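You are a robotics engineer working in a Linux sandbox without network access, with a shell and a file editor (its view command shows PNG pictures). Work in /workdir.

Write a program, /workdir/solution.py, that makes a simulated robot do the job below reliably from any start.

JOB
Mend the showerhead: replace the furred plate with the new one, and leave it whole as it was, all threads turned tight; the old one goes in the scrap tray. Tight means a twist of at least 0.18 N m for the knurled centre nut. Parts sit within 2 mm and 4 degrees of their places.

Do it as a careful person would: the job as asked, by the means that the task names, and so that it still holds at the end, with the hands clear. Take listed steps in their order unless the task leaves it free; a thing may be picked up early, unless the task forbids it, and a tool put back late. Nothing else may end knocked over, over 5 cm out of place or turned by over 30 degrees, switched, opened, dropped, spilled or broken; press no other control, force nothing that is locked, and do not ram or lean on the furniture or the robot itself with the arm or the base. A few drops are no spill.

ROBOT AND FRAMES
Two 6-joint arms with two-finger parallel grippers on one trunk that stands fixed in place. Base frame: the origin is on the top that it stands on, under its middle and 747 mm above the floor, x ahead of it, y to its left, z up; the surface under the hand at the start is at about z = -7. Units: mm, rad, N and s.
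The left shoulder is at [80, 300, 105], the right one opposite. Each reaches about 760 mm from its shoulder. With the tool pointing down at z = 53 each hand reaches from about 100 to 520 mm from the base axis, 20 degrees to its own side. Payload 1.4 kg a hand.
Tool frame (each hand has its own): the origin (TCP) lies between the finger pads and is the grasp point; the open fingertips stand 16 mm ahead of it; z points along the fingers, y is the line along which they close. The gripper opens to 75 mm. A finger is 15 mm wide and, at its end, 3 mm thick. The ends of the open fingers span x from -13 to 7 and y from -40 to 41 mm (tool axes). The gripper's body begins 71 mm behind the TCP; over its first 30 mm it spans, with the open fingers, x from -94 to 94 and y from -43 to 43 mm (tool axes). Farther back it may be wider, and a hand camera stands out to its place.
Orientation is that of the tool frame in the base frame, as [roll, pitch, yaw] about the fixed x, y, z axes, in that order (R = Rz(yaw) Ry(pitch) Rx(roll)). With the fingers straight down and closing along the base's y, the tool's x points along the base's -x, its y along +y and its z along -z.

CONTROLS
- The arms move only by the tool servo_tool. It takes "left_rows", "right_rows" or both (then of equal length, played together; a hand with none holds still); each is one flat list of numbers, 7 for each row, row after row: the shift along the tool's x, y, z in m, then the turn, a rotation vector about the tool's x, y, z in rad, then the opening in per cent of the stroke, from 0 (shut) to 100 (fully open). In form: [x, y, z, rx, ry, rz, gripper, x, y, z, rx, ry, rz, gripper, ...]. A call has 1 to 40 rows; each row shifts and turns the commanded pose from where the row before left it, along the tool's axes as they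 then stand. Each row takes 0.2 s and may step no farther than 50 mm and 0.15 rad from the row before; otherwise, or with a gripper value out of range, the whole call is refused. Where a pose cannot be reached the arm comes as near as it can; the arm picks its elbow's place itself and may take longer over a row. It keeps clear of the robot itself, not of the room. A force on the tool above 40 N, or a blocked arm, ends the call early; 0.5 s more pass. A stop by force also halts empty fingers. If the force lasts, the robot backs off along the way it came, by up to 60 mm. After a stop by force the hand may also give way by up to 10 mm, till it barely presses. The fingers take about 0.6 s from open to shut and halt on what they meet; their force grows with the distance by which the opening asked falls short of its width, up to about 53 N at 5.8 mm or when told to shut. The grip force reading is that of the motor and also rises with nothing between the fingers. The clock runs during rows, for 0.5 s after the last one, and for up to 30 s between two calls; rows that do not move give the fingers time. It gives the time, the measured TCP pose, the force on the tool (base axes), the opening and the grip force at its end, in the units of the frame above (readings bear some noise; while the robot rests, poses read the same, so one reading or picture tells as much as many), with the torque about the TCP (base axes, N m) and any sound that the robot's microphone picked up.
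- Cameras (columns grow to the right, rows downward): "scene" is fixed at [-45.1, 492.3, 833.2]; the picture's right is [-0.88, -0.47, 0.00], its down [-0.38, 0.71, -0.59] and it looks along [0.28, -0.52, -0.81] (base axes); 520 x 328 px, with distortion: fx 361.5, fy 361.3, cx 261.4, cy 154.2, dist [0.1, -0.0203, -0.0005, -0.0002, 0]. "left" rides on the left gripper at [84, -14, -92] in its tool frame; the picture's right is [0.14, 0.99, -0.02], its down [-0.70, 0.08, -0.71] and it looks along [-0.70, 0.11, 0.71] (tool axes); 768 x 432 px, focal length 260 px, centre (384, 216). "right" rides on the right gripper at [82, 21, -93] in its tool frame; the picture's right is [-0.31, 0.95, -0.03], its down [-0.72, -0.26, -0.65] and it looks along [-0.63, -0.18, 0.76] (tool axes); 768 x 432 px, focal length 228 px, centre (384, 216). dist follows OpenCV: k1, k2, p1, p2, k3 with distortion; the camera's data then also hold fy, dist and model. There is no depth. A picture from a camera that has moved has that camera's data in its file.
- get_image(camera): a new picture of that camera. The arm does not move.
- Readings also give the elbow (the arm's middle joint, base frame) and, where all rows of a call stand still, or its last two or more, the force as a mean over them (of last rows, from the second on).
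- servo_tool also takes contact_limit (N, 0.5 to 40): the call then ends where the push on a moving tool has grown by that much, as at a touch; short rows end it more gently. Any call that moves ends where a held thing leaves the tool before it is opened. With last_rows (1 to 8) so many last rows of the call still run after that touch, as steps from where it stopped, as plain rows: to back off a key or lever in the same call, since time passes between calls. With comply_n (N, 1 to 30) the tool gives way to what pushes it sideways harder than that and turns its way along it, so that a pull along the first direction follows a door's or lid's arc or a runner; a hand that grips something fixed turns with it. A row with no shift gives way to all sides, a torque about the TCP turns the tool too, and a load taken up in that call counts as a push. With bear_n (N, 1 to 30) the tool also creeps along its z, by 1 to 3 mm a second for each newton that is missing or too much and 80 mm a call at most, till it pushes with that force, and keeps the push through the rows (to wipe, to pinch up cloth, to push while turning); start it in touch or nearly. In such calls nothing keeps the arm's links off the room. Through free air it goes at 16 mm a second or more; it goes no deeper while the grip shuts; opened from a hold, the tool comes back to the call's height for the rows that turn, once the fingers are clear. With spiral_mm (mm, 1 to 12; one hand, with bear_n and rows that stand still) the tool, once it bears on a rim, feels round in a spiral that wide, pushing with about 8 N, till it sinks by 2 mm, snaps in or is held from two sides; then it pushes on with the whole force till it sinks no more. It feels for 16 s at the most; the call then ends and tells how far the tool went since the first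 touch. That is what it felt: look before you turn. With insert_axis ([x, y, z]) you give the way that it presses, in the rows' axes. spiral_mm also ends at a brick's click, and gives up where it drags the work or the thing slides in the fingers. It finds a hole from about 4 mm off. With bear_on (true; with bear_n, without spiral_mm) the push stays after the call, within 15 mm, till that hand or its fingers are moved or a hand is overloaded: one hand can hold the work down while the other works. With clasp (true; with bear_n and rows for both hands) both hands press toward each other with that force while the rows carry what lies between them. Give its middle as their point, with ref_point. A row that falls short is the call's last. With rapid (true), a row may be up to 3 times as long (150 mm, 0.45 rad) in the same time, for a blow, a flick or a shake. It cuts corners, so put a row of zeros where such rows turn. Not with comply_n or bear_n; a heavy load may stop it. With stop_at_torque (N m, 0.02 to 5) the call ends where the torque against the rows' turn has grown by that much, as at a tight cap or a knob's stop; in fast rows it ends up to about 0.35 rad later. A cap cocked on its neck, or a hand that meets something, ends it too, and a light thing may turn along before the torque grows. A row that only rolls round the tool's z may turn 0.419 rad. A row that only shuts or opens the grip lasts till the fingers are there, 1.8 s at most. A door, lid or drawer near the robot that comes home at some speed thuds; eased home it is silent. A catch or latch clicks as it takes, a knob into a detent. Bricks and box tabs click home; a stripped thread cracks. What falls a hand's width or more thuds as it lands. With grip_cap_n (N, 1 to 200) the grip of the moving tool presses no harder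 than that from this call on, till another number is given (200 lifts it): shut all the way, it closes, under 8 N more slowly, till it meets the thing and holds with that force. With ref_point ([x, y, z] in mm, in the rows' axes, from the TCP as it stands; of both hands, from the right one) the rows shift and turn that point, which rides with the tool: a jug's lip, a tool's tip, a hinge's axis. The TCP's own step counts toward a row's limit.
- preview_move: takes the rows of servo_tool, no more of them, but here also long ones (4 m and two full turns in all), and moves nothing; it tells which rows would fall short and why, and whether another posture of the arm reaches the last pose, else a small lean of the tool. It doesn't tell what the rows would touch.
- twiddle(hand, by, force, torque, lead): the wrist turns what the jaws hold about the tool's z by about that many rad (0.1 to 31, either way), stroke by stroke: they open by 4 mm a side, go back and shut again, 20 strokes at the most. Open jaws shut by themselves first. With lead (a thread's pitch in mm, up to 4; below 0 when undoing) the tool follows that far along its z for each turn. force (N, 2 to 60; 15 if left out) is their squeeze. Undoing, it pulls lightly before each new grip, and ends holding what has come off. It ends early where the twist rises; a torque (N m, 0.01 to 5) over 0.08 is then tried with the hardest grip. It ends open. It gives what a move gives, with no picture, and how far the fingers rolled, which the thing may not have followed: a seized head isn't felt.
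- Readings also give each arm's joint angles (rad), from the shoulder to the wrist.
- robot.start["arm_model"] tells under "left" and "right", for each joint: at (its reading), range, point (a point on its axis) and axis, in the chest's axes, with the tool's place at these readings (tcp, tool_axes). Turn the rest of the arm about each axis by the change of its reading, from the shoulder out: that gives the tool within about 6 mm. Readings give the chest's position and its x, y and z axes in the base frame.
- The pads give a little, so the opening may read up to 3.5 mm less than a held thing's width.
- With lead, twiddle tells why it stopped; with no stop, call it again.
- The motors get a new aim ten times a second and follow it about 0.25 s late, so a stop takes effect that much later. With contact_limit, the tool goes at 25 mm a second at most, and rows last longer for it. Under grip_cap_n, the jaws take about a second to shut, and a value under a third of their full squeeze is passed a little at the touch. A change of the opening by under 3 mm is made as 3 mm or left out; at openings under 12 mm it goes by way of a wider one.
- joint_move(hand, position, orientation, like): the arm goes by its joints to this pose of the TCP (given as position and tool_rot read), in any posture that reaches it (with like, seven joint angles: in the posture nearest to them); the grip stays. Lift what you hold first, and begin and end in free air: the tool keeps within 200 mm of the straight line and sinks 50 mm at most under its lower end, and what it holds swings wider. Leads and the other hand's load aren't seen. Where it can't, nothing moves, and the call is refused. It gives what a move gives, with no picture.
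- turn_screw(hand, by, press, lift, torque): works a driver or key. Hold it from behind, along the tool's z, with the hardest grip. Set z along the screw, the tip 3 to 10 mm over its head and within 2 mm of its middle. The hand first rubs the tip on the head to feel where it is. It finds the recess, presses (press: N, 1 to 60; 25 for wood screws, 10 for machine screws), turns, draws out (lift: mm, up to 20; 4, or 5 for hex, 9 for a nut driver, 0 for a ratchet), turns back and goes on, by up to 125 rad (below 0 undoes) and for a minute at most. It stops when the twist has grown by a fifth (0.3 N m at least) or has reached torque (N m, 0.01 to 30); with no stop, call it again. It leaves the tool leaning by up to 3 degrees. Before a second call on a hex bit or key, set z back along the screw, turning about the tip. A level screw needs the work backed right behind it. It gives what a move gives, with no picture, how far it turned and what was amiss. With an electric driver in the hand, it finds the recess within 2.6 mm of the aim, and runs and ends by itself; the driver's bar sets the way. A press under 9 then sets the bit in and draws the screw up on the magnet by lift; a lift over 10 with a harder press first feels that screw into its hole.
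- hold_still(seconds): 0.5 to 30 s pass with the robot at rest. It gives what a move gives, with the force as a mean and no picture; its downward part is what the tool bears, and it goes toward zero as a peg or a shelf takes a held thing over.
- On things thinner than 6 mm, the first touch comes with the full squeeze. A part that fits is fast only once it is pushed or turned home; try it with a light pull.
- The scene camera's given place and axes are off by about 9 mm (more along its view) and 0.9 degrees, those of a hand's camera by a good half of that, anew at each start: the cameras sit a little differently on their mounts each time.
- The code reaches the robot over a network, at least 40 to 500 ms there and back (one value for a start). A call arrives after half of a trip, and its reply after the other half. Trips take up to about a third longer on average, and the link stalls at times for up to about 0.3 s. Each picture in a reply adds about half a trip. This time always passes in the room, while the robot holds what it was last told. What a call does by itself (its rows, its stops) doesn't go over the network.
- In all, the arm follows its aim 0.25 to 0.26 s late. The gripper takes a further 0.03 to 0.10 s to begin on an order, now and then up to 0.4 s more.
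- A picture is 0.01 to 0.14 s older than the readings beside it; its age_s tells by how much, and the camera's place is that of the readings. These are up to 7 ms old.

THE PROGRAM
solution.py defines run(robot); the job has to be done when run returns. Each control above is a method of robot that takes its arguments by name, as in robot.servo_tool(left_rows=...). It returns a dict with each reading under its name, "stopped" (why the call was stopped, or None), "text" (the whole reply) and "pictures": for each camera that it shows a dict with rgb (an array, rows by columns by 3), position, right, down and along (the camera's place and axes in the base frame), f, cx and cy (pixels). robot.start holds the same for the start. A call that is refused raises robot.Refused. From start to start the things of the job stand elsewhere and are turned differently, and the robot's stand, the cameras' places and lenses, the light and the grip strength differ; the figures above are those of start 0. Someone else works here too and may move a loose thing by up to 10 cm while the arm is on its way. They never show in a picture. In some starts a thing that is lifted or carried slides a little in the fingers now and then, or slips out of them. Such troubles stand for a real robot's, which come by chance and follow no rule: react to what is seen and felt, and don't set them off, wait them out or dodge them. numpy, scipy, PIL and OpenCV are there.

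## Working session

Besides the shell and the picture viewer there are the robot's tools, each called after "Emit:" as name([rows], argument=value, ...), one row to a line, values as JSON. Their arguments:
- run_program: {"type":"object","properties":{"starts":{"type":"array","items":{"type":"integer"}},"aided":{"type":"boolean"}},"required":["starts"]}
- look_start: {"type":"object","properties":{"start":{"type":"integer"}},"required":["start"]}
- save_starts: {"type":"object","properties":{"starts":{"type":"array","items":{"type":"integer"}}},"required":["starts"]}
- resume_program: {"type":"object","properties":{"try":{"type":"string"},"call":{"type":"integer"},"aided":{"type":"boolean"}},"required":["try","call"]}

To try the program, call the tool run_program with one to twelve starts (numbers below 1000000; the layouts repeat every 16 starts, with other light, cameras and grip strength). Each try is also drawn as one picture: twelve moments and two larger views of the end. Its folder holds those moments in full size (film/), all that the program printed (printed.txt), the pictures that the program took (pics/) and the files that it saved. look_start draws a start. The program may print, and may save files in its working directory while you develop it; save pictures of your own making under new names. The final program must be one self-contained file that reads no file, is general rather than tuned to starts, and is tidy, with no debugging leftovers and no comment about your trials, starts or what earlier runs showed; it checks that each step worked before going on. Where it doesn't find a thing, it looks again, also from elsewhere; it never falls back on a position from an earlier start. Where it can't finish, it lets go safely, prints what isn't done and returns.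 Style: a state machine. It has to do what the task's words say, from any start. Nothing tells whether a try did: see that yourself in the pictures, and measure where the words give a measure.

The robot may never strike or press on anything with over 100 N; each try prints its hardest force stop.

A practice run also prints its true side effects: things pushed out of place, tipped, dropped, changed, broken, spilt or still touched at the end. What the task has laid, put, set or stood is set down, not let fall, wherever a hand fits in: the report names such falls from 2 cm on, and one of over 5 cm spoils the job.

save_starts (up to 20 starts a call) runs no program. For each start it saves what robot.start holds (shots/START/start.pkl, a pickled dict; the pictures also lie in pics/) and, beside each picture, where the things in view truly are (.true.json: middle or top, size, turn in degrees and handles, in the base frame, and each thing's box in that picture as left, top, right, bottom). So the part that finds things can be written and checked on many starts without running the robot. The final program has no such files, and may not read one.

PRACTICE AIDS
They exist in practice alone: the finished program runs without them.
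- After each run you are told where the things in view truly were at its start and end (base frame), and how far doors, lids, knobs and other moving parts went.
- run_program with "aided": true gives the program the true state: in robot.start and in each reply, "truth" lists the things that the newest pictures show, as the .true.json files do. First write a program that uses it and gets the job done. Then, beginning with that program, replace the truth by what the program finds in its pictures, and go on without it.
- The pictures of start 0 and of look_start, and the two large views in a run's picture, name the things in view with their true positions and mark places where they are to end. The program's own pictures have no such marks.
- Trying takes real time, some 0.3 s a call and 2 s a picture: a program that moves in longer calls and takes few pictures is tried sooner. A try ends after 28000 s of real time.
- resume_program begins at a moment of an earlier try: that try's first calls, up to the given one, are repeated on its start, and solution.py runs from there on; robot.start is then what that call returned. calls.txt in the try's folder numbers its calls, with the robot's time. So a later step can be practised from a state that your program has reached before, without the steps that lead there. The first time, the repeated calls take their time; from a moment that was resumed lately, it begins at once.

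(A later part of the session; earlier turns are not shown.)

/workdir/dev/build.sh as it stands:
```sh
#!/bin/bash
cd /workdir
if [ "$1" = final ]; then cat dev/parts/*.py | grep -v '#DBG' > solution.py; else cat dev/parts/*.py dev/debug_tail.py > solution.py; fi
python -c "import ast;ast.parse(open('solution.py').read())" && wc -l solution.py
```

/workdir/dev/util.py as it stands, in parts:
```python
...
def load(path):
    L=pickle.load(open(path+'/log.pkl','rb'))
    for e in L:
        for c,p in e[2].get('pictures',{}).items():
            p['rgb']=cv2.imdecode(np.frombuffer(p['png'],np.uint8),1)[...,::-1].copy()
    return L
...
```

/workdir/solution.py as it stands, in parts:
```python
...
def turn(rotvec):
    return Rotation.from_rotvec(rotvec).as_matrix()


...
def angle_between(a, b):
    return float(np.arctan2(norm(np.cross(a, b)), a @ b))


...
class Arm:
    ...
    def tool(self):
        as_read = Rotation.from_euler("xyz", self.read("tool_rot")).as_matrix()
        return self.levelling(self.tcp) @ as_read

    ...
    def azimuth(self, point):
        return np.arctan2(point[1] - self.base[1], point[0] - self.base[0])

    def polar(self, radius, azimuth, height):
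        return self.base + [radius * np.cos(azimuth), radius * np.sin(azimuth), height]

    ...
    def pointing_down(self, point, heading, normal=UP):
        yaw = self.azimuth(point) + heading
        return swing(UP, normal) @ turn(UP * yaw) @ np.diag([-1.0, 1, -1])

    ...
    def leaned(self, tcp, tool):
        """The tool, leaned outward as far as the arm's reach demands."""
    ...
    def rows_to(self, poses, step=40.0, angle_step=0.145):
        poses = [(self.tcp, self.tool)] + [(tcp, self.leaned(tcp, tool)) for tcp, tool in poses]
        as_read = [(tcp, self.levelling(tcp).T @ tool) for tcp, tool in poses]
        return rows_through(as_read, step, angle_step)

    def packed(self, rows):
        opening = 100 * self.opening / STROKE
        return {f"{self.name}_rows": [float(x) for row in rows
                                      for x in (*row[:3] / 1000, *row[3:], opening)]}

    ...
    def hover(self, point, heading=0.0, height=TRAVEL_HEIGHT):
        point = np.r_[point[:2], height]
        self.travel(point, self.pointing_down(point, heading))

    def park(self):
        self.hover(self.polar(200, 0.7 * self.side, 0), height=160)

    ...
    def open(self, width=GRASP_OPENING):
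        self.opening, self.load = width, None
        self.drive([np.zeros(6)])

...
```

Emit:
run_program(starts=[40004,40005,40006,40007,40008,40009,40010,40011,40012,40013,40014,40015], aided=false)

```text
start 40004: the program ran to its end; ended at 877 s after 520 calls; force stops 0; side effects: none; picture: runs/036_start40004/film.png
truly, at the start (base frame, mm): new plate middle [208.0, 326.0, 2.0], turned -18.0 degrees; knurled centre nut middle [398.0, 218.0, 78.0], turned -105.0 degrees; furred plate middle [398.0, 218.0, 59.0], turned -105.0 degrees; scrap tray top [232.0, -110.0, -4.0], turned -114.0 degrees; polishing cloth middle [585.0, -412.0, 2.0], turned -111.0 degrees; scrap tray middle [232.0, -110.0, 5.0], turned -114.0 degrees; leaflet middle [624.0, 19.0, 128.0], turned -99.0 degrees
truly, at the end (base frame, mm): new plate middle [399.0, 218.0, 59.0], turned 107.0 degrees; knurled centre nut middle [398.0, 218.0, 78.0], turned -33.0 degrees; furred plate middle [234.0, -109.0, 6.0], turned 50.0 degrees; scrap tray top [232.0, -110.0, -4.0], turned -114.0 degrees; scrap tray middle [232.0, -110.0, 5.0], turned -114.0 degrees; polishing cloth middle [585.0, -412.0, 2.0], turned -111.0 degrees
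Trouble while finding the parts: the plates and the tray were not all seen.
The showerhead is mended.

start 40005: the program ran to its end; ended at 912 s after 489 calls; force stops 0; side effects: none; picture: runs/036_start40005/film.png
truly, at the start (base frame, mm): new plate middle [277.0, 281.0, 9.0], turned 68.0 degrees; knurled centre nut middle [351.0, 75.0, 81.0], turned -153.0 degrees; furred plate middle [351.0, 75.0, 62.0], turned -82.0 degrees; scrap tray top [345.0, -284.0, 4.0], turned -105.0 degrees; scrap tray middle [345.0, -284.0, 13.0], turned -105.0 degrees; leaflet middle [558.0, 146.0, 124.0], turned -85.0 degrees; polishing cloth middle [761.0, -432.0, 10.0], turned -88.0 degrees; cream cleaner middle [662.0, 641.0, 98.0], turned -86.0 degrees
truly, at the end (base frame, mm): new plate middle [351.0, 75.0, 62.0], turned 114.0 degrees; knurled centre nut middle [351.0, 75.0, 79.0], turned -7.0 degrees; furred plate middle [341.0, -280.0, 13.0], turned 107.0 degrees; scrap tray top [345.0, -283.0, 4.0], turned -105.0 degrees; scrap tray middle [345.0, -283.0, 13.0], turned -105.0 degrees; leaflet middle [558.0, 146.0, 124.0], turned -85.0 degrees
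The showerhead is mended.

start 40006: the program ran to its end; ended at 969 s after 523 calls; force stops 0; side effects: none; picture: runs/036_start40006/film.png
truly, at the start (base frame, mm): new plate middle [299.0, 199.0, 2.0], turned 103.0 degrees; knurled centre nut middle [238.0, 51.0, 83.0], turned -53.0 degrees; furred plate middle [238.0, 51.0, 61.0], turned -87.0 degrees; scrap tray top [226.0, -292.0, -5.0], turned -98.0 degrees; leaflet middle [505.0, -125.0, 122.0], turned -90.0 degrees; scrap tray middle [226.0, -292.0, 3.0], turned -98.0 degrees; polishing cloth middle [606.0, -496.0, 1.0], turned -93.0 degrees; cream cleaner middle [549.0, 577.0, 87.0], turned -102.0 degrees
truly, at the end (base frame, mm): new plate middle [238.0, 50.0, 61.0], turned 151.0 degrees; knurled centre nut middle [238.0, 51.0, 80.0], turned -9.0 degrees; furred plate middle [223.0, -292.0, 5.0], turned 22.0 degrees; scrap tray top [226.0, -292.0, -5.0], turned -98.0 degrees; scrap tray middle [226.0, -292.0, 3.0], turned -98.0 degrees; cream cleaner middle [549.0, 577.0, 87.0], turned -102.0 degrees; leaflet middle [505.0, -125.0, 122.0], turned -90.0 degrees; polishing cloth middle [606.0, -496.0, 1.0], turned -93.0 degrees
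truly, parts that move: cream cleaner flip lid turns from 0 (shut) to 150 (open) degrees: -0 at the start, -0 to -0 on the way, -0 at the end
Trouble while taking the furred plate: the furred plate does not lie as it was last seen.
Trouble while starting the nut on its thread: the nut slipped out of the fingers.
The showerhead is mended.

start 40007: the program ran to its end; ended at 774 s after 463 calls; force stops 0; side effects: none; picture: runs/036_start40007/film.png
truly, at the start (base frame, mm): new plate middle [455.0, 245.0, 2.0], turned 50.0 degrees; knurled centre nut middle [375.0, 77.0, 79.0], turned 105.0 degrees; furred plate middle [375.0, 77.0, 60.0], turned -101.0 degrees; scrap tray top [264.0, -308.0, -5.0], turned -122.0 degrees; scrap tray middle [264.0, -308.0, 3.0], turned -122.0 degrees; leaflet middle [652.0, -137.0, 131.0], turned -104.0 degrees; polishing cloth middle [604.0, -539.0, 1.0], turned -107.0 degrees; cream cleaner middle [767.0, 459.0, 94.0], turned -106.0 degrees
truly, at the end (base frame, mm): new plate middle [375.0, 78.0, 60.0], turned 105.0 degrees; knurled centre nut middle [375.0, 77.0, 79.0], turned 9.0 degrees; furred plate middle [261.0, -308.0, 5.0], turned 78.0 degrees; scrap tray top [264.0, -308.0, -5.0], turned -122.0 degrees; scrap tray middle [264.0, -308.0, 3.0], turned -122.0 degrees; polishing cloth middle [604.0, -539.0, 1.0], turned -107.0 degrees
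The showerhead is mended.

start 40008: the program ran to its end; ended at 874 s after 440 calls; force stops 0; side effects: none; picture: runs/036_start40008/film.png
truly, at the start (base frame, mm): new plate middle [305.0, 233.0, 1.0], turned -109.0 degrees; knurled centre nut middle [332.0, 44.0, 71.0], turned 135.0 degrees; furred plate middle [332.0, 44.0, 53.0], turned -80.0 degrees; scrap tray top [370.0, -342.0, -4.0], turned -49.0 degrees; scrap tray middle [370.0, -342.0, 4.0], turned -49.0 degrees; cream cleaner middle [547.0, 596.0, 92.0], turned -91.0 degrees; leaflet middle [602.0, -21.0, 115.0], turned -66.0 degrees; polishing cloth middle [760.0, -445.0, 2.0], turned -86.0 degrees
truly, at the end (base frame, mm): new plate middle [332.0, 44.0, 53.0], turned -58.0 degrees; knurled centre nut middle [332.0, 44.0, 70.0], turned -76.0 degrees; furred plate middle [363.0, -346.0, 5.0], turned 94.0 degrees; scrap tray top [370.0, -342.0, -4.0], turned -49.0 degrees; scrap tray middle [370.0, -342.0, 4.0], turned -49.0 degrees
truly, parts that move: cream cleaner flip lid turns from 0 (shut) to 150 (open) degrees: -0 at the start, -0 to -0 on the way, -0 at the end
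The showerhead is mended.

start 40009: the program ran to its end; ended at 821 s after 463 calls; force stops 0; side effects: none; picture: runs/036_start40009/film.png
truly, at the start (base frame, mm): new plate middle [165.0, -6.0, 2.0], turned 7.0 degrees; knurled centre nut middle [299.0, 79.0, 83.0], turned -107.0 degrees; furred plate middle [299.0, 79.0, 62.0], turned -75.0 degrees; scrap tray top [340.0, -311.0, -4.0], turned -75.0 degrees; scrap tray middle [340.0, -311.0, 4.0], turned -75.0 degrees; leaflet middle [561.0, 42.0, 120.0], turned -69.0 degrees; cream cleaner middle [479.0, 594.0, 89.0], turned -41.0 degrees; polishing cloth middle [771.0, -382.0, 2.0], turned -81.0 degrees
truly, at the end (base frame, mm): new plate middle [299.0, 80.0, 62.0], turned 116.0 degrees; knurled centre nut middle [299.0, 79.0, 82.0], turned 22.0 degrees; furred plate middle [336.0, -310.0, 6.0], turned 97.0 degrees; scrap tray top [340.0, -311.0, -4.0], turned -75.0 degrees; scrap tray middle [340.0, -311.0, 4.0], turned -75.0 degrees; cream cleaner middle [479.0, 594.0, 89.0], turned -41.0 degrees
truly, parts that move: cream cleaner flip lid turns from 0 (shut) to 150 (open) degrees: -0 at the start, -0 to -0 on the way, -0 at the end
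The showerhead is mended.

start 40010: the program ran to its end; ended at 813 s after 504 calls; force stops 0; side effects: none; picture: runs/036_start40010/film.png
truly, at the start (base frame, mm): new plate middle [149.0, 156.0, 4.0], turned -71.0 degrees; knurled centre nut middle [339.0, 22.0, 80.0], turned -115.0 degrees; furred plate middle [339.0, 22.0, 60.0], turned -93.0 degrees; scrap tray top [324.0, -347.0, -2.0], turned -118.0 degrees; scrap tray middle [324.0, -347.0, 6.0], turned -118.0 degrees; leaflet middle [574.0, 7.0, 136.0], turned -94.0 degrees; polishing cloth middle [652.0, -553.0, 4.0], turned -99.0 degrees; cream cleaner middle [708.0, 551.0, 99.0], turned -24.0 degrees
truly, at the end (base frame, mm): new plate middle [339.0, 23.0, 60.0], turned -12.0 degrees; knurled centre nut middle [339.0, 22.0, 78.0], turned -57.0 degrees; furred plate middle [323.0, -348.0, 8.0], turned 98.0 degrees; scrap tray top [324.0, -347.0, -2.0], turned -118.0 degrees; scrap tray middle [324.0, -347.0, 6.0], turned -118.0 degrees
Trouble while laying the furred plate in the tray: the furred plate slipped out of the fingers.
The showerhead is mended.

start 40011: the program ran to its end; ended at 786 s after 469 calls; force stops 0; side effects: none; picture: runs/036_start40011/film.png
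truly, at the start (base frame, mm): new plate middle [250.0, 211.0, 2.0], turned -3.0 degrees; knurled centre nut middle [371.0, 72.0, 73.0], turned 90.0 degrees; furred plate middle [371.0, 72.0, 55.0], turned -100.0 degrees; scrap tray middle [264.0, -253.0, 6.0], turned -126.0 degrees; leaflet middle [580.0, -28.0, 130.0], turned -104.0 degrees; polishing cloth middle [614.0, -533.0, 3.0], turned -106.0 degrees
truly, at the end (base frame, mm): new plate middle [370.0, 72.0, 55.0], turned 55.0 degrees; knurled centre nut middle [371.0, 72.0, 72.0], turned -30.0 degrees; furred plate middle [262.0, -253.0, 6.0], turned 88.0 degrees; scrap tray middle [264.0, -253.0, 6.0], turned -126.0 degrees; polishing cloth middle [614.0, -533.0, 3.0], turned -106.0 degrees
Trouble while taking the new plate: the new plate does not lie as it was last seen.
The showerhead is mended.

start 40012: the program ran to its end; ended at 832 s after 518 calls; force stops 0; side effects: none; picture: runs/036_start40012/film.png
truly, at the start (base frame, mm): new plate middle [235.0, -196.0, 5.0], turned -87.0 degrees; knurled centre nut middle [347.0, 77.0, 84.0], turned -122.0 degrees; furred plate middle [347.0, 77.0, 64.0], turned -102.0 degrees; scrap tray top [391.0, 362.0, -2.0], turned -109.0 degrees; scrap tray middle [391.0, 362.0, 8.0], turned -109.0 degrees; leaflet middle [564.0, -152.0, 124.0], turned -83.0 degrees; polishing cloth middle [559.0, -547.0, 4.0], turned -108.0 degrees; cream cleaner middle [795.0, 434.0, 99.0], turned -86.0 degrees; cream cleaner flip lid middle [795.0, 434.0, 209.0], turned to -0.0 degrees (shut 0.0, open 150.0)
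truly, at the end (base frame, mm): new plate middle [348.0, 78.0, 64.0], turned 64.0 degrees; knurled centre nut middle [347.0, 77.0, 83.0], turned -42.0 degrees; furred plate middle [388.0, 366.0, 9.0], turned -138.0 degrees; scrap tray top [391.0, 362.0, -2.0], turned -109.0 degrees; scrap tray middle [391.0, 362.0, 8.0], turned -109.0 degrees; polishing cloth middle [559.0, -547.0, 4.0], turned -108.0 degrees
truly, parts that move: cream cleaner flip lid turns from 0 (shut) to 150 (open) degrees: -0 at the start, -0 to -0 on the way, -0 at the end
Trouble while seating the new plate: the new plate slipped out of the fingers.
The showerhead is mended.

start 40013: the program ran to its end; ended at 806 s after 507 calls; force stops 0; side effects: none; picture: runs/036_start40013/film.png
truly, at the start (base frame, mm): new plate middle [299.0, 190.0, 8.0], turned 25.0 degrees; knurled centre nut middle [360.0, 25.0, 82.0], turned 74.0 degrees; furred plate middle [360.0, 25.0, 62.0], turned -94.0 degrees; scrap tray top [358.0, -305.0, 2.0], turned -88.0 degrees; scrap tray middle [358.0, -305.0, 11.0], turned -88.0 degrees; leaflet middle [660.0, 4.0, 131.0], turned -82.0 degrees; polishing cloth middle [663.0, -554.0, 8.0], turned -100.0 degrees
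truly, at the end (base frame, mm): new plate middle [360.0, 25.0, 62.0], turned 88.0 degrees; knurled centre nut middle [360.0, 25.0, 80.0], turned 40.0 degrees; furred plate middle [350.0, -307.0, 12.0], turned 95.0 degrees; scrap tray top [358.0, -305.0, 2.0], turned -88.0 degrees; scrap tray middle [358.0, -305.0, 11.0], turned -88.0 degrees
The showerhead is mended.

start 40014: the program ran to its end; ended at 899 s after 463 calls; force stops 0; side effects: none; picture: runs/036_start40014/film.png
truly, at the start (base frame, mm): new plate middle [284.0, 190.0, 4.0], turned 28.0 degrees; knurled centre nut middle [323.0, 28.0, 78.0], turned -92.0 degrees; furred plate middle [323.0, 28.0, 59.0], turned -104.0 degrees; scrap tray top [268.0, -300.0, -2.0], turned -68.0 degrees; scrap tray middle [268.0, -300.0, 6.0], turned -68.0 degrees; polishing cloth middle [518.0, -597.0, 4.0], turned -110.0 degrees; leaflet middle [599.0, -11.0, 132.0], turned -104.0 degrees; cream cleaner middle [729.0, 437.0, 98.0], turned -131.0 degrees; cream cleaner flip lid middle [729.0, 437.0, 208.0], turned to -0.0 degrees (shut 0.0, open 150.0)
truly, at the end (base frame, mm): new plate middle [323.0, 29.0, 59.0], turned 89.0 degrees; knurled centre nut middle [323.0, 28.0, 77.0], turned -90.0 degrees; furred plate middle [264.0, -302.0, 8.0], turned 77.0 degrees; scrap tray top [268.0, -301.0, -2.0], turned -68.0 degrees; scrap tray middle [268.0, -301.0, 6.0], turned -68.0 degrees; polishing cloth middle [518.0, -597.0, 4.0], turned -110.0 degrees
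truly, parts that move: cream cleaner flip lid turns from 0 (shut) to 150 (open) degrees: -0 at the start, -0 to -0 on the way, -0 at the end
Trouble while taking the nut: the nut is not where it was.
The showerhead is mended.

start 40015: the program ran to its end; ended at 730 s after 455 calls; force stops 0; side effects: none; picture: runs/036_start40015/film.png
truly, at the start (base frame, mm): new plate middle [199.0, 216.0, 8.0], turned 71.0 degrees; knurled centre nut middle [351.0, 128.0, 78.0], turned -89.0 degrees; furred plate middle [351.0, 128.0, 61.0], turned -89.0 degrees; scrap tray top [375.0, -232.0, 3.0], turned -116.0 degrees; scrap tray middle [375.0, -232.0, 12.0], turned -116.0 degrees; leaflet middle [604.0, 102.0, 128.0], turned -79.0 degrees; polishing cloth middle [704.0, -419.0, 9.0], turned -95.0 degrees
truly, at the end (base frame, mm): new plate middle [351.0, 128.0, 61.0], turned 116.0 degrees; knurled centre nut middle [351.0, 128.0, 78.0], turned -1.0 degrees; furred plate middle [373.0, -235.0, 12.0], turned 100.0 degrees; scrap tray top [375.0, -232.0, 3.0], turned -116.0 degrees; scrap tray middle [375.0, -232.0, 12.0], turned -116.0 degrees
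The showerhead is mended.
```

Emit:
run_program(starts=[480000,480001,480002,480003,640000,640001,640002,640003,640004,640009,640012,640015], aided=false)

```text
start 480000: the program ran to its end; ended at 994 s after 533 calls; force stops 0; side effects: none; picture: runs/037_start480000/film.png
truly, at the start (base frame, mm): new plate middle [214.0, 308.0, 3.0], turned -82.0 degrees; knurled centre nut middle [253.0, 119.0, 77.0], turned -91.0 degrees; furred plate middle [253.0, 119.0, 58.0], turned -83.0 degrees; scrap tray top [239.0, -238.0, -3.0], turned -117.0 degrees; scrap tray middle [239.0, -238.0, 5.0], turned -117.0 degrees; polishing cloth middle [657.0, -396.0, 3.0], turned -89.0 degrees; leaflet middle [548.0, 10.0, 136.0], turned -92.0 degrees; cream cleaner middle [496.0, 650.0, 95.0], turned -58.0 degrees
truly, at the end (base frame, mm): new plate middle [253.0, 120.0, 58.0], turned -82.0 degrees; knurled centre nut middle [253.0, 119.0, 76.0], turned -43.0 degrees; furred plate middle [239.0, -246.0, 7.0], turned 141.0 degrees; scrap tray middle [239.0, -238.0, 5.0], turned -117.0 degrees; cream cleaner middle [496.0, 650.0, 95.0], turned -58.0 degrees
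Trouble while laying the furred plate in the tray: the furred plate slipped out of the fingers.
The showerhead is mended.

start 480001: the program ran to its end; ended at 863 s after 421 calls; force stops 0; side effects: none; picture: runs/037_start480001/film.png
truly, at the start (base frame, mm): new plate middle [252.0, 413.0, 8.0], turned 167.0 degrees; knurled centre nut middle [290.0, 218.0, 83.0], turned -159.0 degrees; furred plate middle [290.0, 218.0, 64.0], turned -76.0 degrees; scrap tray top [393.0, -83.0, 2.0], turned -96.0 degrees; scrap tray middle [393.0, -83.0, 11.0], turned -96.0 degrees; cream cleaner middle [496.0, 795.0, 96.0], turned -105.0 degrees; cream cleaner flip lid middle [495.0, 795.0, 198.0], turned to -0.0 degrees (shut 0.0, open 150.0); polishing cloth middle [759.0, -240.0, 8.0], turned -82.0 degrees
truly, at the end (base frame, mm): new plate middle [291.0, 218.0, 64.0], turned -168.0 degrees; knurled centre nut middle [290.0, 218.0, 82.0], turned -43.0 degrees; furred plate middle [391.0, -82.0, 12.0], turned 115.0 degrees; scrap tray top [393.0, -83.0, 2.0], turned -96.0 degrees; scrap tray middle [393.0, -83.0, 11.0], turned -96.0 degrees
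truly, parts that move: cream cleaner flip lid turns from 0 (shut) to 150 (open) degrees: -0 at the start, -0 to -0 on the way, -0 at the end
The showerhead is mended.

start 480002: the program ran to its end; ended at 775 s after 453 calls; force stops 0; side effects: none; picture: runs/037_start480002/film.png
truly, at the start (base frame, mm): new plate middle [307.0, 363.0, 2.0], turned -75.0 degrees; knurled centre nut middle [260.0, 147.0, 72.0], turned 144.0 degrees; furred plate middle [260.0, 147.0, 55.0], turned -89.0 degrees; scrap tray top [259.0, -210.0, -3.0], turned -70.0 degrees; scrap tray middle [259.0, -210.0, 5.0], turned -70.0 degrees; polishing cloth middle [606.0, -404.0, 3.0], turned -95.0 degrees; leaflet middle [497.0, -10.0, 118.0], turned -103.0 degrees; cream cleaner middle [633.0, 585.0, 88.0], turned -86.0 degrees
truly, at the end (base frame, mm): new plate middle [260.0, 148.0, 55.0], turned -46.0 degrees; knurled centre nut middle [260.0, 147.0, 72.0], turned 50.0 degrees; furred plate middle [255.0, -212.0, 6.0], turned 94.0 degrees; scrap tray top [259.0, -210.0, -3.0], turned -70.0 degrees; scrap tray middle [259.0, -210.0, 5.0], turned -70.0 degrees; polishing cloth middle [606.0, -404.0, 3.0], turned -95.0 degrees
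truly, parts that move: cream cleaner flip lid turns from 0 (shut) to 150 (open) degrees: -0 at the start, -0 to -0 on the way, -0 at the end
The showerhead is mended.

start 480003: the program ran to its end; ended at 850 s after 438 calls; force stops 0; side effects: none; picture: runs/037_start480003/film.png
truly, at the start (base frame, mm): new plate middle [294.0, 317.0, 3.0], turned -78.0 degrees; knurled centre nut middle [272.0, 139.0, 78.0], turned 16.0 degrees; furred plate middle [272.0, 139.0, 59.0], turned -96.0 degrees; scrap tray top [287.0, -231.0, -3.0], turned -89.0 degrees; leaflet middle [512.0, 188.0, 126.0], turned -91.0 degrees; scrap tray middle [287.0, -231.0, 6.0], turned -89.0 degrees; polishing cloth middle [554.0, -451.0, 3.0], turned -102.0 degrees; cream cleaner middle [627.0, 580.0, 102.0], turned -34.0 degrees
truly, at the end (base frame, mm): new plate middle [271.0, 139.0, 59.0], turned -38.0 degrees; knurled centre nut middle [272.0, 139.0, 76.0], turned 53.0 degrees; furred plate middle [284.0, -236.0, 7.0], turned 85.0 degrees; scrap tray top [287.0, -231.0, -3.0], turned -89.0 degrees; scrap tray middle [287.0, -231.0, 6.0], turned -89.0 degrees; polishing cloth middle [554.0, -451.0, 3.0], turned -102.0 degrees; leaflet middle [512.0, 188.0, 126.0], turned -91.0 degrees; cream cleaner flip lid middle [626.0, 580.0, 216.0], turned to -0.0 degrees (shut 0.0, open 150.0); cream cleaner middle [627.0, 580.0, 102.0], turned -34.0 degrees
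truly, parts that move: cream cleaner flip lid turns from 0 (shut) to 150 (open) degrees: -0 at the start, -0 to -0 on the way, -0 at the end
The showerhead is mended.

start 640000: the program ran to its end; ended at 897 s after 523 calls; force stops 0; side effects: none; picture: runs/037_start640000/film.png
truly, at the start (base frame, mm): new plate middle [214.0, 308.0, 3.0], turned -82.0 degrees; knurled centre nut middle [253.0, 119.0, 77.0], turned -91.0 degrees; furred plate middle [253.0, 119.0, 58.0], turned -83.0 degrees; scrap tray top [239.0, -238.0, -3.0], turned -117.0 degrees; scrap tray middle [239.0, -238.0, 5.0], turned -117.0 degrees; polishing cloth middle [657.0, -396.0, 3.0], turned -89.0 degrees; leaflet middle [548.0, 10.0, 136.0], turned -92.0 degrees; cream cleaner middle [496.0, 650.0, 95.0], turned -58.0 degrees
truly, at the end (base frame, mm): new plate middle [253.0, 120.0, 58.0], turned -82.0 degrees; knurled centre nut middle [253.0, 119.0, 76.0], turned -32.0 degrees; furred plate middle [237.0, -242.0, 7.0], turned 133.0 degrees; scrap tray top [239.0, -238.0, -3.0], turned -117.0 degrees; scrap tray middle [239.0, -238.0, 5.0], turned -117.0 degrees
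Trouble while taking the nut: the nut is not where it was.
The showerhead is mended.

start 640001: the program ran to its end; ended at 700 s after 435 calls; force stops 0; side effects: none; picture: runs/037_start640001/film.png
truly, at the start (base frame, mm): new plate middle [252.0, 413.0, 8.0], turned 167.0 degrees; knurled centre nut middle [290.0, 218.0, 83.0], turned -159.0 degrees; furred plate middle [290.0, 218.0, 64.0], turned -76.0 degrees; scrap tray top [393.0, -83.0, 2.0], turned -96.0 degrees; scrap tray middle [393.0, -83.0, 11.0], turned -96.0 degrees; cream cleaner middle [496.0, 795.0, 96.0], turned -105.0 degrees; cream cleaner flip lid middle [495.0, 795.0, 198.0], turned to -0.0 degrees (shut 0.0, open 150.0); polishing cloth middle [759.0, -240.0, 8.0], turned -82.0 degrees
truly, at the end (base frame, mm): new plate middle [290.0, 218.0, 64.0], turned -168.0 degrees; knurled centre nut middle [290.0, 218.0, 82.0], turned -48.0 degrees; furred plate middle [392.0, -82.0, 12.0], turned 118.0 degrees; scrap tray top [393.0, -83.0, 2.0], turned -96.0 degrees; scrap tray middle [393.0, -83.0, 11.0], turned -96.0 degrees
truly, parts that move: cream cleaner flip lid turns from 0 (shut) to 150 (open) degrees: -0 at the start, -0 to -0 on the way, -0 at the end
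The showerhead is mended.

start 640002: the program ran to its end; ended at 805 s after 486 calls; force stops 0; side effects: none; picture: runs/037_start640002/film.png
truly, at the start (base frame, mm): new plate middle [307.0, 363.0, 2.0], turned -75.0 degrees; knurled centre nut middle [260.0, 147.0, 72.0], turned 144.0 degrees; furred plate middle [260.0, 147.0, 55.0], turned -89.0 degrees; scrap tray top [259.0, -210.0, -3.0], turned -70.0 degrees; scrap tray middle [259.0, -210.0, 5.0], turned -70.0 degrees; polishing cloth middle [606.0, -404.0, 3.0], turned -95.0 degrees; leaflet middle [497.0, -10.0, 118.0], turned -103.0 degrees; cream cleaner middle [633.0, 585.0, 88.0], turned -86.0 degrees
truly, at the end (base frame, mm): new plate middle [259.0, 148.0, 55.0], turned -46.0 degrees; knurled centre nut middle [260.0, 147.0, 72.0], turned 50.0 degrees; furred plate middle [257.0, -212.0, 6.0], turned 95.0 degrees; scrap tray top [259.0, -210.0, -3.0], turned -70.0 degrees; scrap tray middle [259.0, -210.0, 5.0], turned -70.0 degrees; polishing cloth middle [606.0, -404.0, 3.0], turned -95.0 degrees
The showerhead is mended.

start 640003: the program ran to its end; ended at 904 s after 658 calls; force stops 0; side effects: none; picture: runs/037_start640003/film.png
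truly, at the start (base frame, mm): new plate middle [294.0, 317.0, 3.0], turned -78.0 degrees; knurled centre nut middle [272.0, 139.0, 78.0], turned 16.0 degrees; furred plate middle [272.0, 139.0, 59.0], turned -96.0 degrees; scrap tray top [287.0, -231.0, -3.0], turned -89.0 degrees; leaflet middle [512.0, 188.0, 126.0], turned -91.0 degrees; scrap tray middle [287.0, -231.0, 6.0], turned -89.0 degrees; polishing cloth middle [554.0, -451.0, 3.0], turned -102.0 degrees; cream cleaner middle [627.0, 580.0, 102.0], turned -34.0 degrees; cream cleaner flip lid middle [626.0, 580.0, 216.0], turned to -0.0 degrees (shut 0.0, open 150.0)
truly, at the end (base frame, mm): new plate middle [272.0, 140.0, 59.0], turned -38.0 degrees; knurled centre nut middle [272.0, 139.0, 76.0], turned 64.0 degrees; furred plate middle [285.0, -238.0, 7.0], turned 85.0 degrees; scrap tray top [287.0, -231.0, -3.0], turned -89.0 degrees; scrap tray middle [287.0, -231.0, 6.0], turned -89.0 degrees; polishing cloth middle [554.0, -451.0, 3.0], turned -102.0 degrees; leaflet middle [512.0, 188.0, 126.0], turned -91.0 degrees; cream cleaner flip lid middle [626.0, 580.0, 216.0], turned to -0.0 degrees (shut 0.0, open 150.0); cream cleaner middle [627.0, 580.0, 102.0], turned -34.0 degrees
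truly, parts that move: cream cleaner flip lid turns from 0 (shut) to 150 (open) degrees: -0 at the start, -0 to -0 on the way, -0 at the end
Trouble while starting the nut on its thread: the nut sits askew in the fingers.
Trouble while starting the nut on its thread: the nut sits askew in the fingers.
Trouble while starting the nut on its thread: the thread did not catch.
The showerhead is mended.

start 640004: the program ran to its end; ended at 544 s after 601 calls; force stops 0; side effects: none; picture: runs/037_start640004/film.png
truly, at the start (base frame, mm): new plate middle [208.0, 326.0, 2.0], turned -18.0 degrees; knurled centre nut middle [398.0, 218.0, 78.0], turned -105.0 degrees; furred plate middle [398.0, 218.0, 59.0], turned -105.0 degrees; scrap tray top [232.0, -110.0, -4.0], turned -114.0 degrees; polishing cloth middle [585.0, -412.0, 2.0], turned -111.0 degrees; scrap tray middle [232.0, -110.0, 5.0], turned -114.0 degrees; leaflet middle [624.0, 19.0, 128.0], turned -99.0 degrees
truly, at the end (base frame, mm): new plate middle [156.0, 281.0, 2.0], turned -19.0 degrees; knurled centre nut middle [375.0, 391.0, 0.0], turned 89.0 degrees; furred plate middle [229.0, -113.0, 6.0], turned 55.0 degrees; scrap tray top [232.0, -110.0, -4.0], turned -114.0 degrees; scrap tray middle [232.0, -110.0, 5.0], turned -114.0 degrees; polishing cloth middle [585.0, -412.0, 2.0], turned -111.0 degrees
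Trouble while taking the new plate: the new plate does not lie as it was last seen.
Trouble while taking the new plate: the left hand cannot come down on the new plate.
Trouble while taking the new plate: the left hand cannot come down on the new plate.
Trouble while taking the new plate: the left hand cannot come down on the new plate.
Trouble while taking the new plate: the left hand cannot come down on the new plate.
Trouble while taking the new plate: the left hand cannot come down on the new plate.
Trouble while taking the new plate: the left hand cannot come down on the new plate.
Trouble while taking the new plate: the left hand cannot come down on the new plate.
Trouble while taking the new plate: the left hand cannot come down on the new plate.
Trouble while taking the new plate: the left hand cannot come down on the new plate.
Trouble while taking the new plate: the left hand cannot come down on the new plate.
Trouble while taking the new plate: the left hand cannot come down on the new plate.
Trouble while taking the new plate: the left hand cannot come down on the new plate.
Trouble while taking the new plate: the left hand cannot come down on the new plate.
Trouble while taking the new plate: the left hand cannot come down on the new plate.
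Trouble while taking the new plate: the left hand cannot come down on the new plate.
Stopped while taking the new plate.  Not done: seating the new plate; tightening the nut; checking the finished work.

start 640009: the program ran to its end; ended at 912 s after 451 calls; force stops 0; side effects: none; picture: runs/037_start640009/film.png
truly, at the start (base frame, mm): new plate middle [165.0, -6.0, 2.0], turned 7.0 degrees; knurled centre nut middle [299.0, 79.0, 83.0], turned -107.0 degrees; furred plate middle [299.0, 79.0, 62.0], turned -75.0 degrees; scrap tray top [340.0, -311.0, -4.0], turned -75.0 degrees; scrap tray middle [340.0, -311.0, 4.0], turned -75.0 degrees; leaflet middle [561.0, 42.0, 120.0], turned -69.0 degrees; cream cleaner middle [479.0, 594.0, 89.0], turned -41.0 degrees; polishing cloth middle [771.0, -382.0, 2.0], turned -81.0 degrees
truly, at the end (base frame, mm): new plate middle [298.0, 79.0, 62.0], turned 116.0 degrees; knurled centre nut middle [299.0, 79.0, 82.0], turned 21.0 degrees; furred plate middle [337.0, -314.0, 6.0], turned 119.0 degrees; scrap tray top [340.0, -311.0, -4.0], turned -75.0 degrees; scrap tray middle [340.0, -311.0, 4.0], turned -75.0 degrees; cream cleaner flip lid middle [479.0, 594.0, 191.0], turned to -0.0 degrees (shut 0.0, open 150.0); cream cleaner middle [479.0, 594.0, 89.0], turned -41.0 degrees
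truly, parts that move: cream cleaner flip lid turns from 0 (shut) to 150 (open) degrees: -0 at the start, -0 to -0 on the way, -0 at the end
The showerhead is mended.

start 640012: the program ran to its end; ended at 920 s after 515 calls; force stops 0; side effects: none; picture: runs/037_start640012/film.png
truly, at the start (base frame, mm): new plate middle [235.0, -196.0, 5.0], turned -87.0 degrees; knurled centre nut middle [347.0, 77.0, 84.0], turned -122.0 degrees; furred plate middle [347.0, 77.0, 64.0], turned -102.0 degrees; scrap tray top [391.0, 362.0, -2.0], turned -109.0 degrees; scrap tray middle [391.0, 362.0, 8.0], turned -109.0 degrees; leaflet middle [564.0, -152.0, 124.0], turned -83.0 degrees; polishing cloth middle [559.0, -547.0, 4.0], turned -108.0 degrees; cream cleaner middle [795.0, 434.0, 99.0], turned -86.0 degrees; cream cleaner flip lid middle [795.0, 434.0, 209.0], turned to -0.0 degrees (shut 0.0, open 150.0)
truly, at the end (base frame, mm): furred plate middle [390.0, 366.0, 9.0], turned -133.0 degrees; scrap tray top [391.0, 362.0, -2.0], turned -109.0 degrees; scrap tray middle [391.0, 362.0, 8.0], turned -109.0 degrees; polishing cloth middle [559.0, -547.0, 4.0], turned -108.0 degrees
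truly, parts that move: cream cleaner flip lid turns from 0 (shut) to 150 (open) degrees: -0 at the start, -0 to -0 on the way, -0 at the end
Trouble while seating the new plate: the new plate slipped out of the fingers.
The showerhead is mended.

start 640015: the program ran to its end; ended at 770 s after 454 calls; force stops 0; side effects: none; picture: runs/037_start640015/film.png
truly, at the start (base frame, mm): new plate middle [199.0, 216.0, 8.0], turned 71.0 degrees; knurled centre nut middle [351.0, 128.0, 78.0], turned -89.0 degrees; furred plate middle [351.0, 128.0, 61.0], turned -89.0 degrees; scrap tray top [375.0, -232.0, 3.0], turned -116.0 degrees; scrap tray middle [375.0, -232.0, 12.0], turned -116.0 degrees; leaflet middle [604.0, 102.0, 128.0], turned -79.0 degrees; polishing cloth middle [704.0, -419.0, 9.0], turned -95.0 degrees
truly, at the end (base frame, mm): new plate middle [350.0, 128.0, 61.0], turned 117.0 degrees; knurled centre nut middle [351.0, 128.0, 78.0], turned -2.0 degrees; furred plate middle [369.0, -231.0, 12.0], turned 99.0 degrees; scrap tray top [375.0, -232.0, 3.0], turned -116.0 degrees; scrap tray middle [375.0, -232.0, 12.0], turned -116.0 degrees
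The showerhead is mended.
```

View /workdir/runs/036_start40012/film.png

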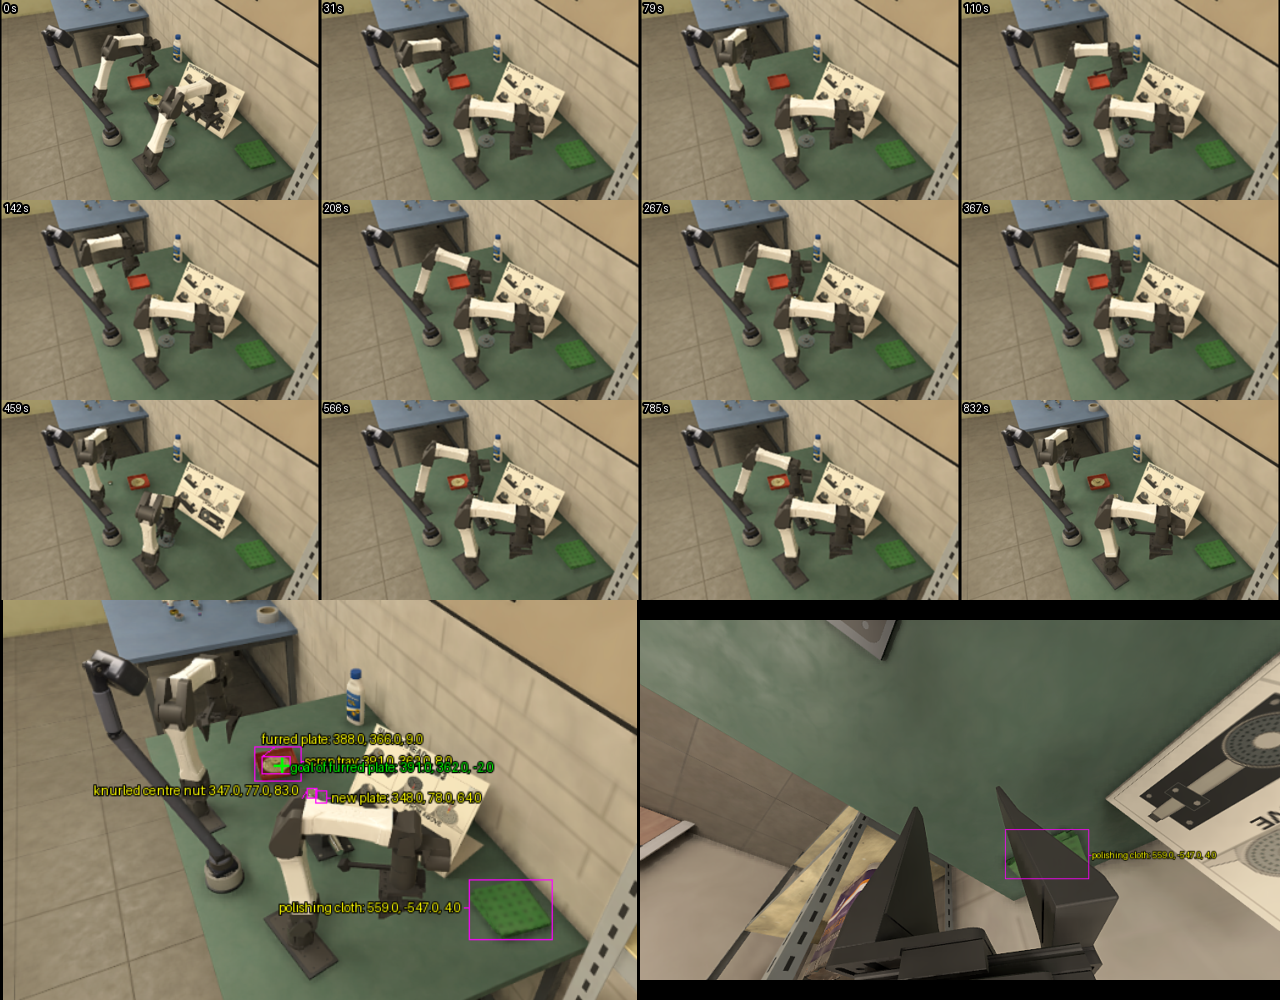

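```bash
cd /workdir && cp solution.py dev/solution_v3_final.py
cat > dev/x_map.py <<'E'
def experiment(job):
    arm = job.bench.arms[0]
    for a in job.bench.arms: a.hover(a.polar(230, a.azimuth(a.tcp), 0), height=160); a.park()
    arm.hover(arm.polar(250, -0.3, 0)); arm.open()
    out = {}
    for p in [(170,300),(156,281),(140,300),(125,300),(140,230),(140,370),(120,190),(90,150),(60,140),(110,430),(120,0),(100,0),(80,0),(80,60),(60,80),(90,-50),(70,-80)]:
        for lean in (0, .35, .65, -.35, -.65):
            for h in (0, -.6, .6, -1.2, 1.2, -1.7, 1.7):
                tip = np.r_[p, 5.]; tool = arm.pointing_down(tip, h) @ turn([0, lean, 0]); tcp = tip - 16 * tool[:, 2]
                poses = [(tcp - 100 * tool[:, 2], tool)] + [(tcp + 6 * np.array(s), tool) for s in ([1,0,-.3],[0,1,-.3],[-1,0,-.3],[0,-1,-.3])]
                r = arm.link.robot.r.preview_move(**arm.packed(arm.rows_to(poses, 2000, 4)))
                out[p, lean, h] = (r['text'], [angle_between(arm.leaned(*q)[:, 2], tool[:, 2]) for q in poses[:2]])
    pickle.dump(out, open('map.pkl', 'wb'))
E
dev/build.sh && cat dev/x_map.py >> solution.py
```

```text
1576 solution.py
```

Emit:
run_program(starts=[640004], aided=true)

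```text
start 640004: the program ran to its end; ended at 110 s after 601 calls; force stops 0; side effects: none; picture: runs/038_start640004/film.png
truly, at the start (base frame, mm): new plate middle [208.0, 326.0, 2.0], turned -18.0 degrees; knurled centre nut middle [398.0, 218.0, 78.0], turned -105.0 degrees; furred plate middle [398.0, 218.0, 59.0], turned -105.0 degrees; scrap tray top [232.0, -110.0, -4.0], turned -114.0 degrees; polishing cloth middle [585.0, -412.0, 2.0], turned -111.0 degrees; scrap tray middle [232.0, -110.0, 5.0], turned -114.0 degrees; leaflet middle [624.0, 19.0, 128.0], turned -99.0 degrees
truly, at the end (base frame, mm): new plate middle [208.0, 326.0, 2.0], turned -18.0 degrees; knurled centre nut middle [398.0, 218.0, 78.0], turned -105.0 degrees; furred plate middle [398.0, 218.0, 59.0], turned -105.0 degrees; scrap tray top [232.0, -110.0, -4.0], turned -114.0 degrees; scrap tray middle [232.0, -110.0, 5.0], turned -114.0 degrees; leaflet middle [624.0, 19.0, 128.0], turned -99.0 degrees; polishing cloth middle [585.0, -412.0, 2.0], turned -111.0 degrees
```

```bash
cd /workdir && cp dev/solution_v3_final.py solution.py && python - <<'E'
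import pickle,collections,re
o=pickle.load(open('runs/038_start640004/map.pkl','rb'))
P=list(dict.fromkeys(k[0] for k in o))
print('lean 0 .35 .65 -.35 -.65 ; headings 0 -.6 .6 -1.2 1.2 -1.7 1.7')
for p in P:
    print('%-11s'%(p,),'  '.join(''.join(('l' if o[p,l,h][1][1]>.02 else 'O' if o[p,l,h][1][0]<.02 else 'o') if 'every row is in reach' in o[p,l,h][0] else '.' for h in (0,-.6,.6,-1.2,1.2,-1.7,1.7)) for l in (0,.35,.65,-.35,-.65)))
for k in [((156,281),0,0),((156,281),0,1.2),((156,281),0,1.7),((125,300),.65,0),((80,0),0,0)]: print(k,o[k][0][:260])
E
```

```text
lean 0 .35 .65 -.35 -.65 ; headings 0 -.6 .6 -1.2 1.2 -1.7 1.7
(170, 300)  ..O....  ..OOO..  ooooo..  .......  .......
(156, 281)  .......  ..O.O..  ooo.o..  .......  .......
(140, 300)  .......  ..O....  ..o.o..  .......  .......
(125, 300)  .......  .......  ..o....  .......  .......
(140, 230)  ..O....  ..O.O..  ooo.o.O  .......  .......
(140, 370)  .......  ..OO...  oooo.O.  .......  .......
(120, 190)  ..O....  O.O.O..  ooo.o.O  .......  .......
(90, 150)   ..O....  OOO.O..  o.o.o..  ..O....  .......
(60, 140)   .OO....  ..O.O..  ..o.o..  .......  .......
(110, 430)  ..OO...  OOOO...  oooo.O.  .......  .......
(120, 0)    OOO.O.O  ooo.O.O  l.l.o.O  OOOO.OO  OO.O...
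(100, 0)    ..O...O  o.o.O.O  l.l.o.O  .....O.  .O.O...
(80, 0)     .......  ....O.O  ..l.o.O  .......  ...O...
(80, 60)    ..O.O..  ..o.O.O  ..o.o.O  ..OO...  .OOO...
(60, 80)    ....O.O  ....O.O  ....o.O  .O.....  .OOO...
(90, -50)   O...O.O  l.o.o.O  l.l.o.O  .......  .O.O...
(70, -80)   OO..O.O  ....o.O  ....l.O  O..O...  ...O...
((156, 281), 0, 0) left hand would fall short: row 2, 3, 4, 5 (row 2: the arm would meet the robot's body; short by 89.0 mm and 0.0 rad; no clear posture reaches the last pose from here; it does with the tool turned by [0.436, 0.297, 0.0] rad about the base axes)
((156, 281), 0, 1.2) left hand would fall short: row 2, 3, 4, 5 (row 2: the arm would meet the robot's body; short by 98.0 mm and 0.017 rad; no clear posture reaches the last pose from here; it does with the tool turned by [-0.436, 0.279, 0.0] rad about the base axes)
((156, 281), 0, 1.7) left hand would fall short: row 2, 3, 4, 5 (row 2: the arm would meet the robot's body; short by 101.0 mm and 0.087 rad; no clear posture reaches the last pose from here; it does with the tool turned by [-0.349, 0.401, 0.0] rad about the base axes)
((125, 300), 0.65, 0) left hand would fall short: row 2, 3, 4, 5 (row 2: the arm would meet the robot's body; short by 15.0 mm and 0.017 rad; no clear posture reaches the last pose from here; it does with the tool turned by [-0.14, 0.192, 0.105] rad about the base axes)
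((80, 0), 0, 0) left hand would fall short: row 2, 3, 4, 5 (row 2: the arm would meet the robot's body; short by 48.0 mm and 0.0 rad; no clear posture reaches the last pose from here)
```

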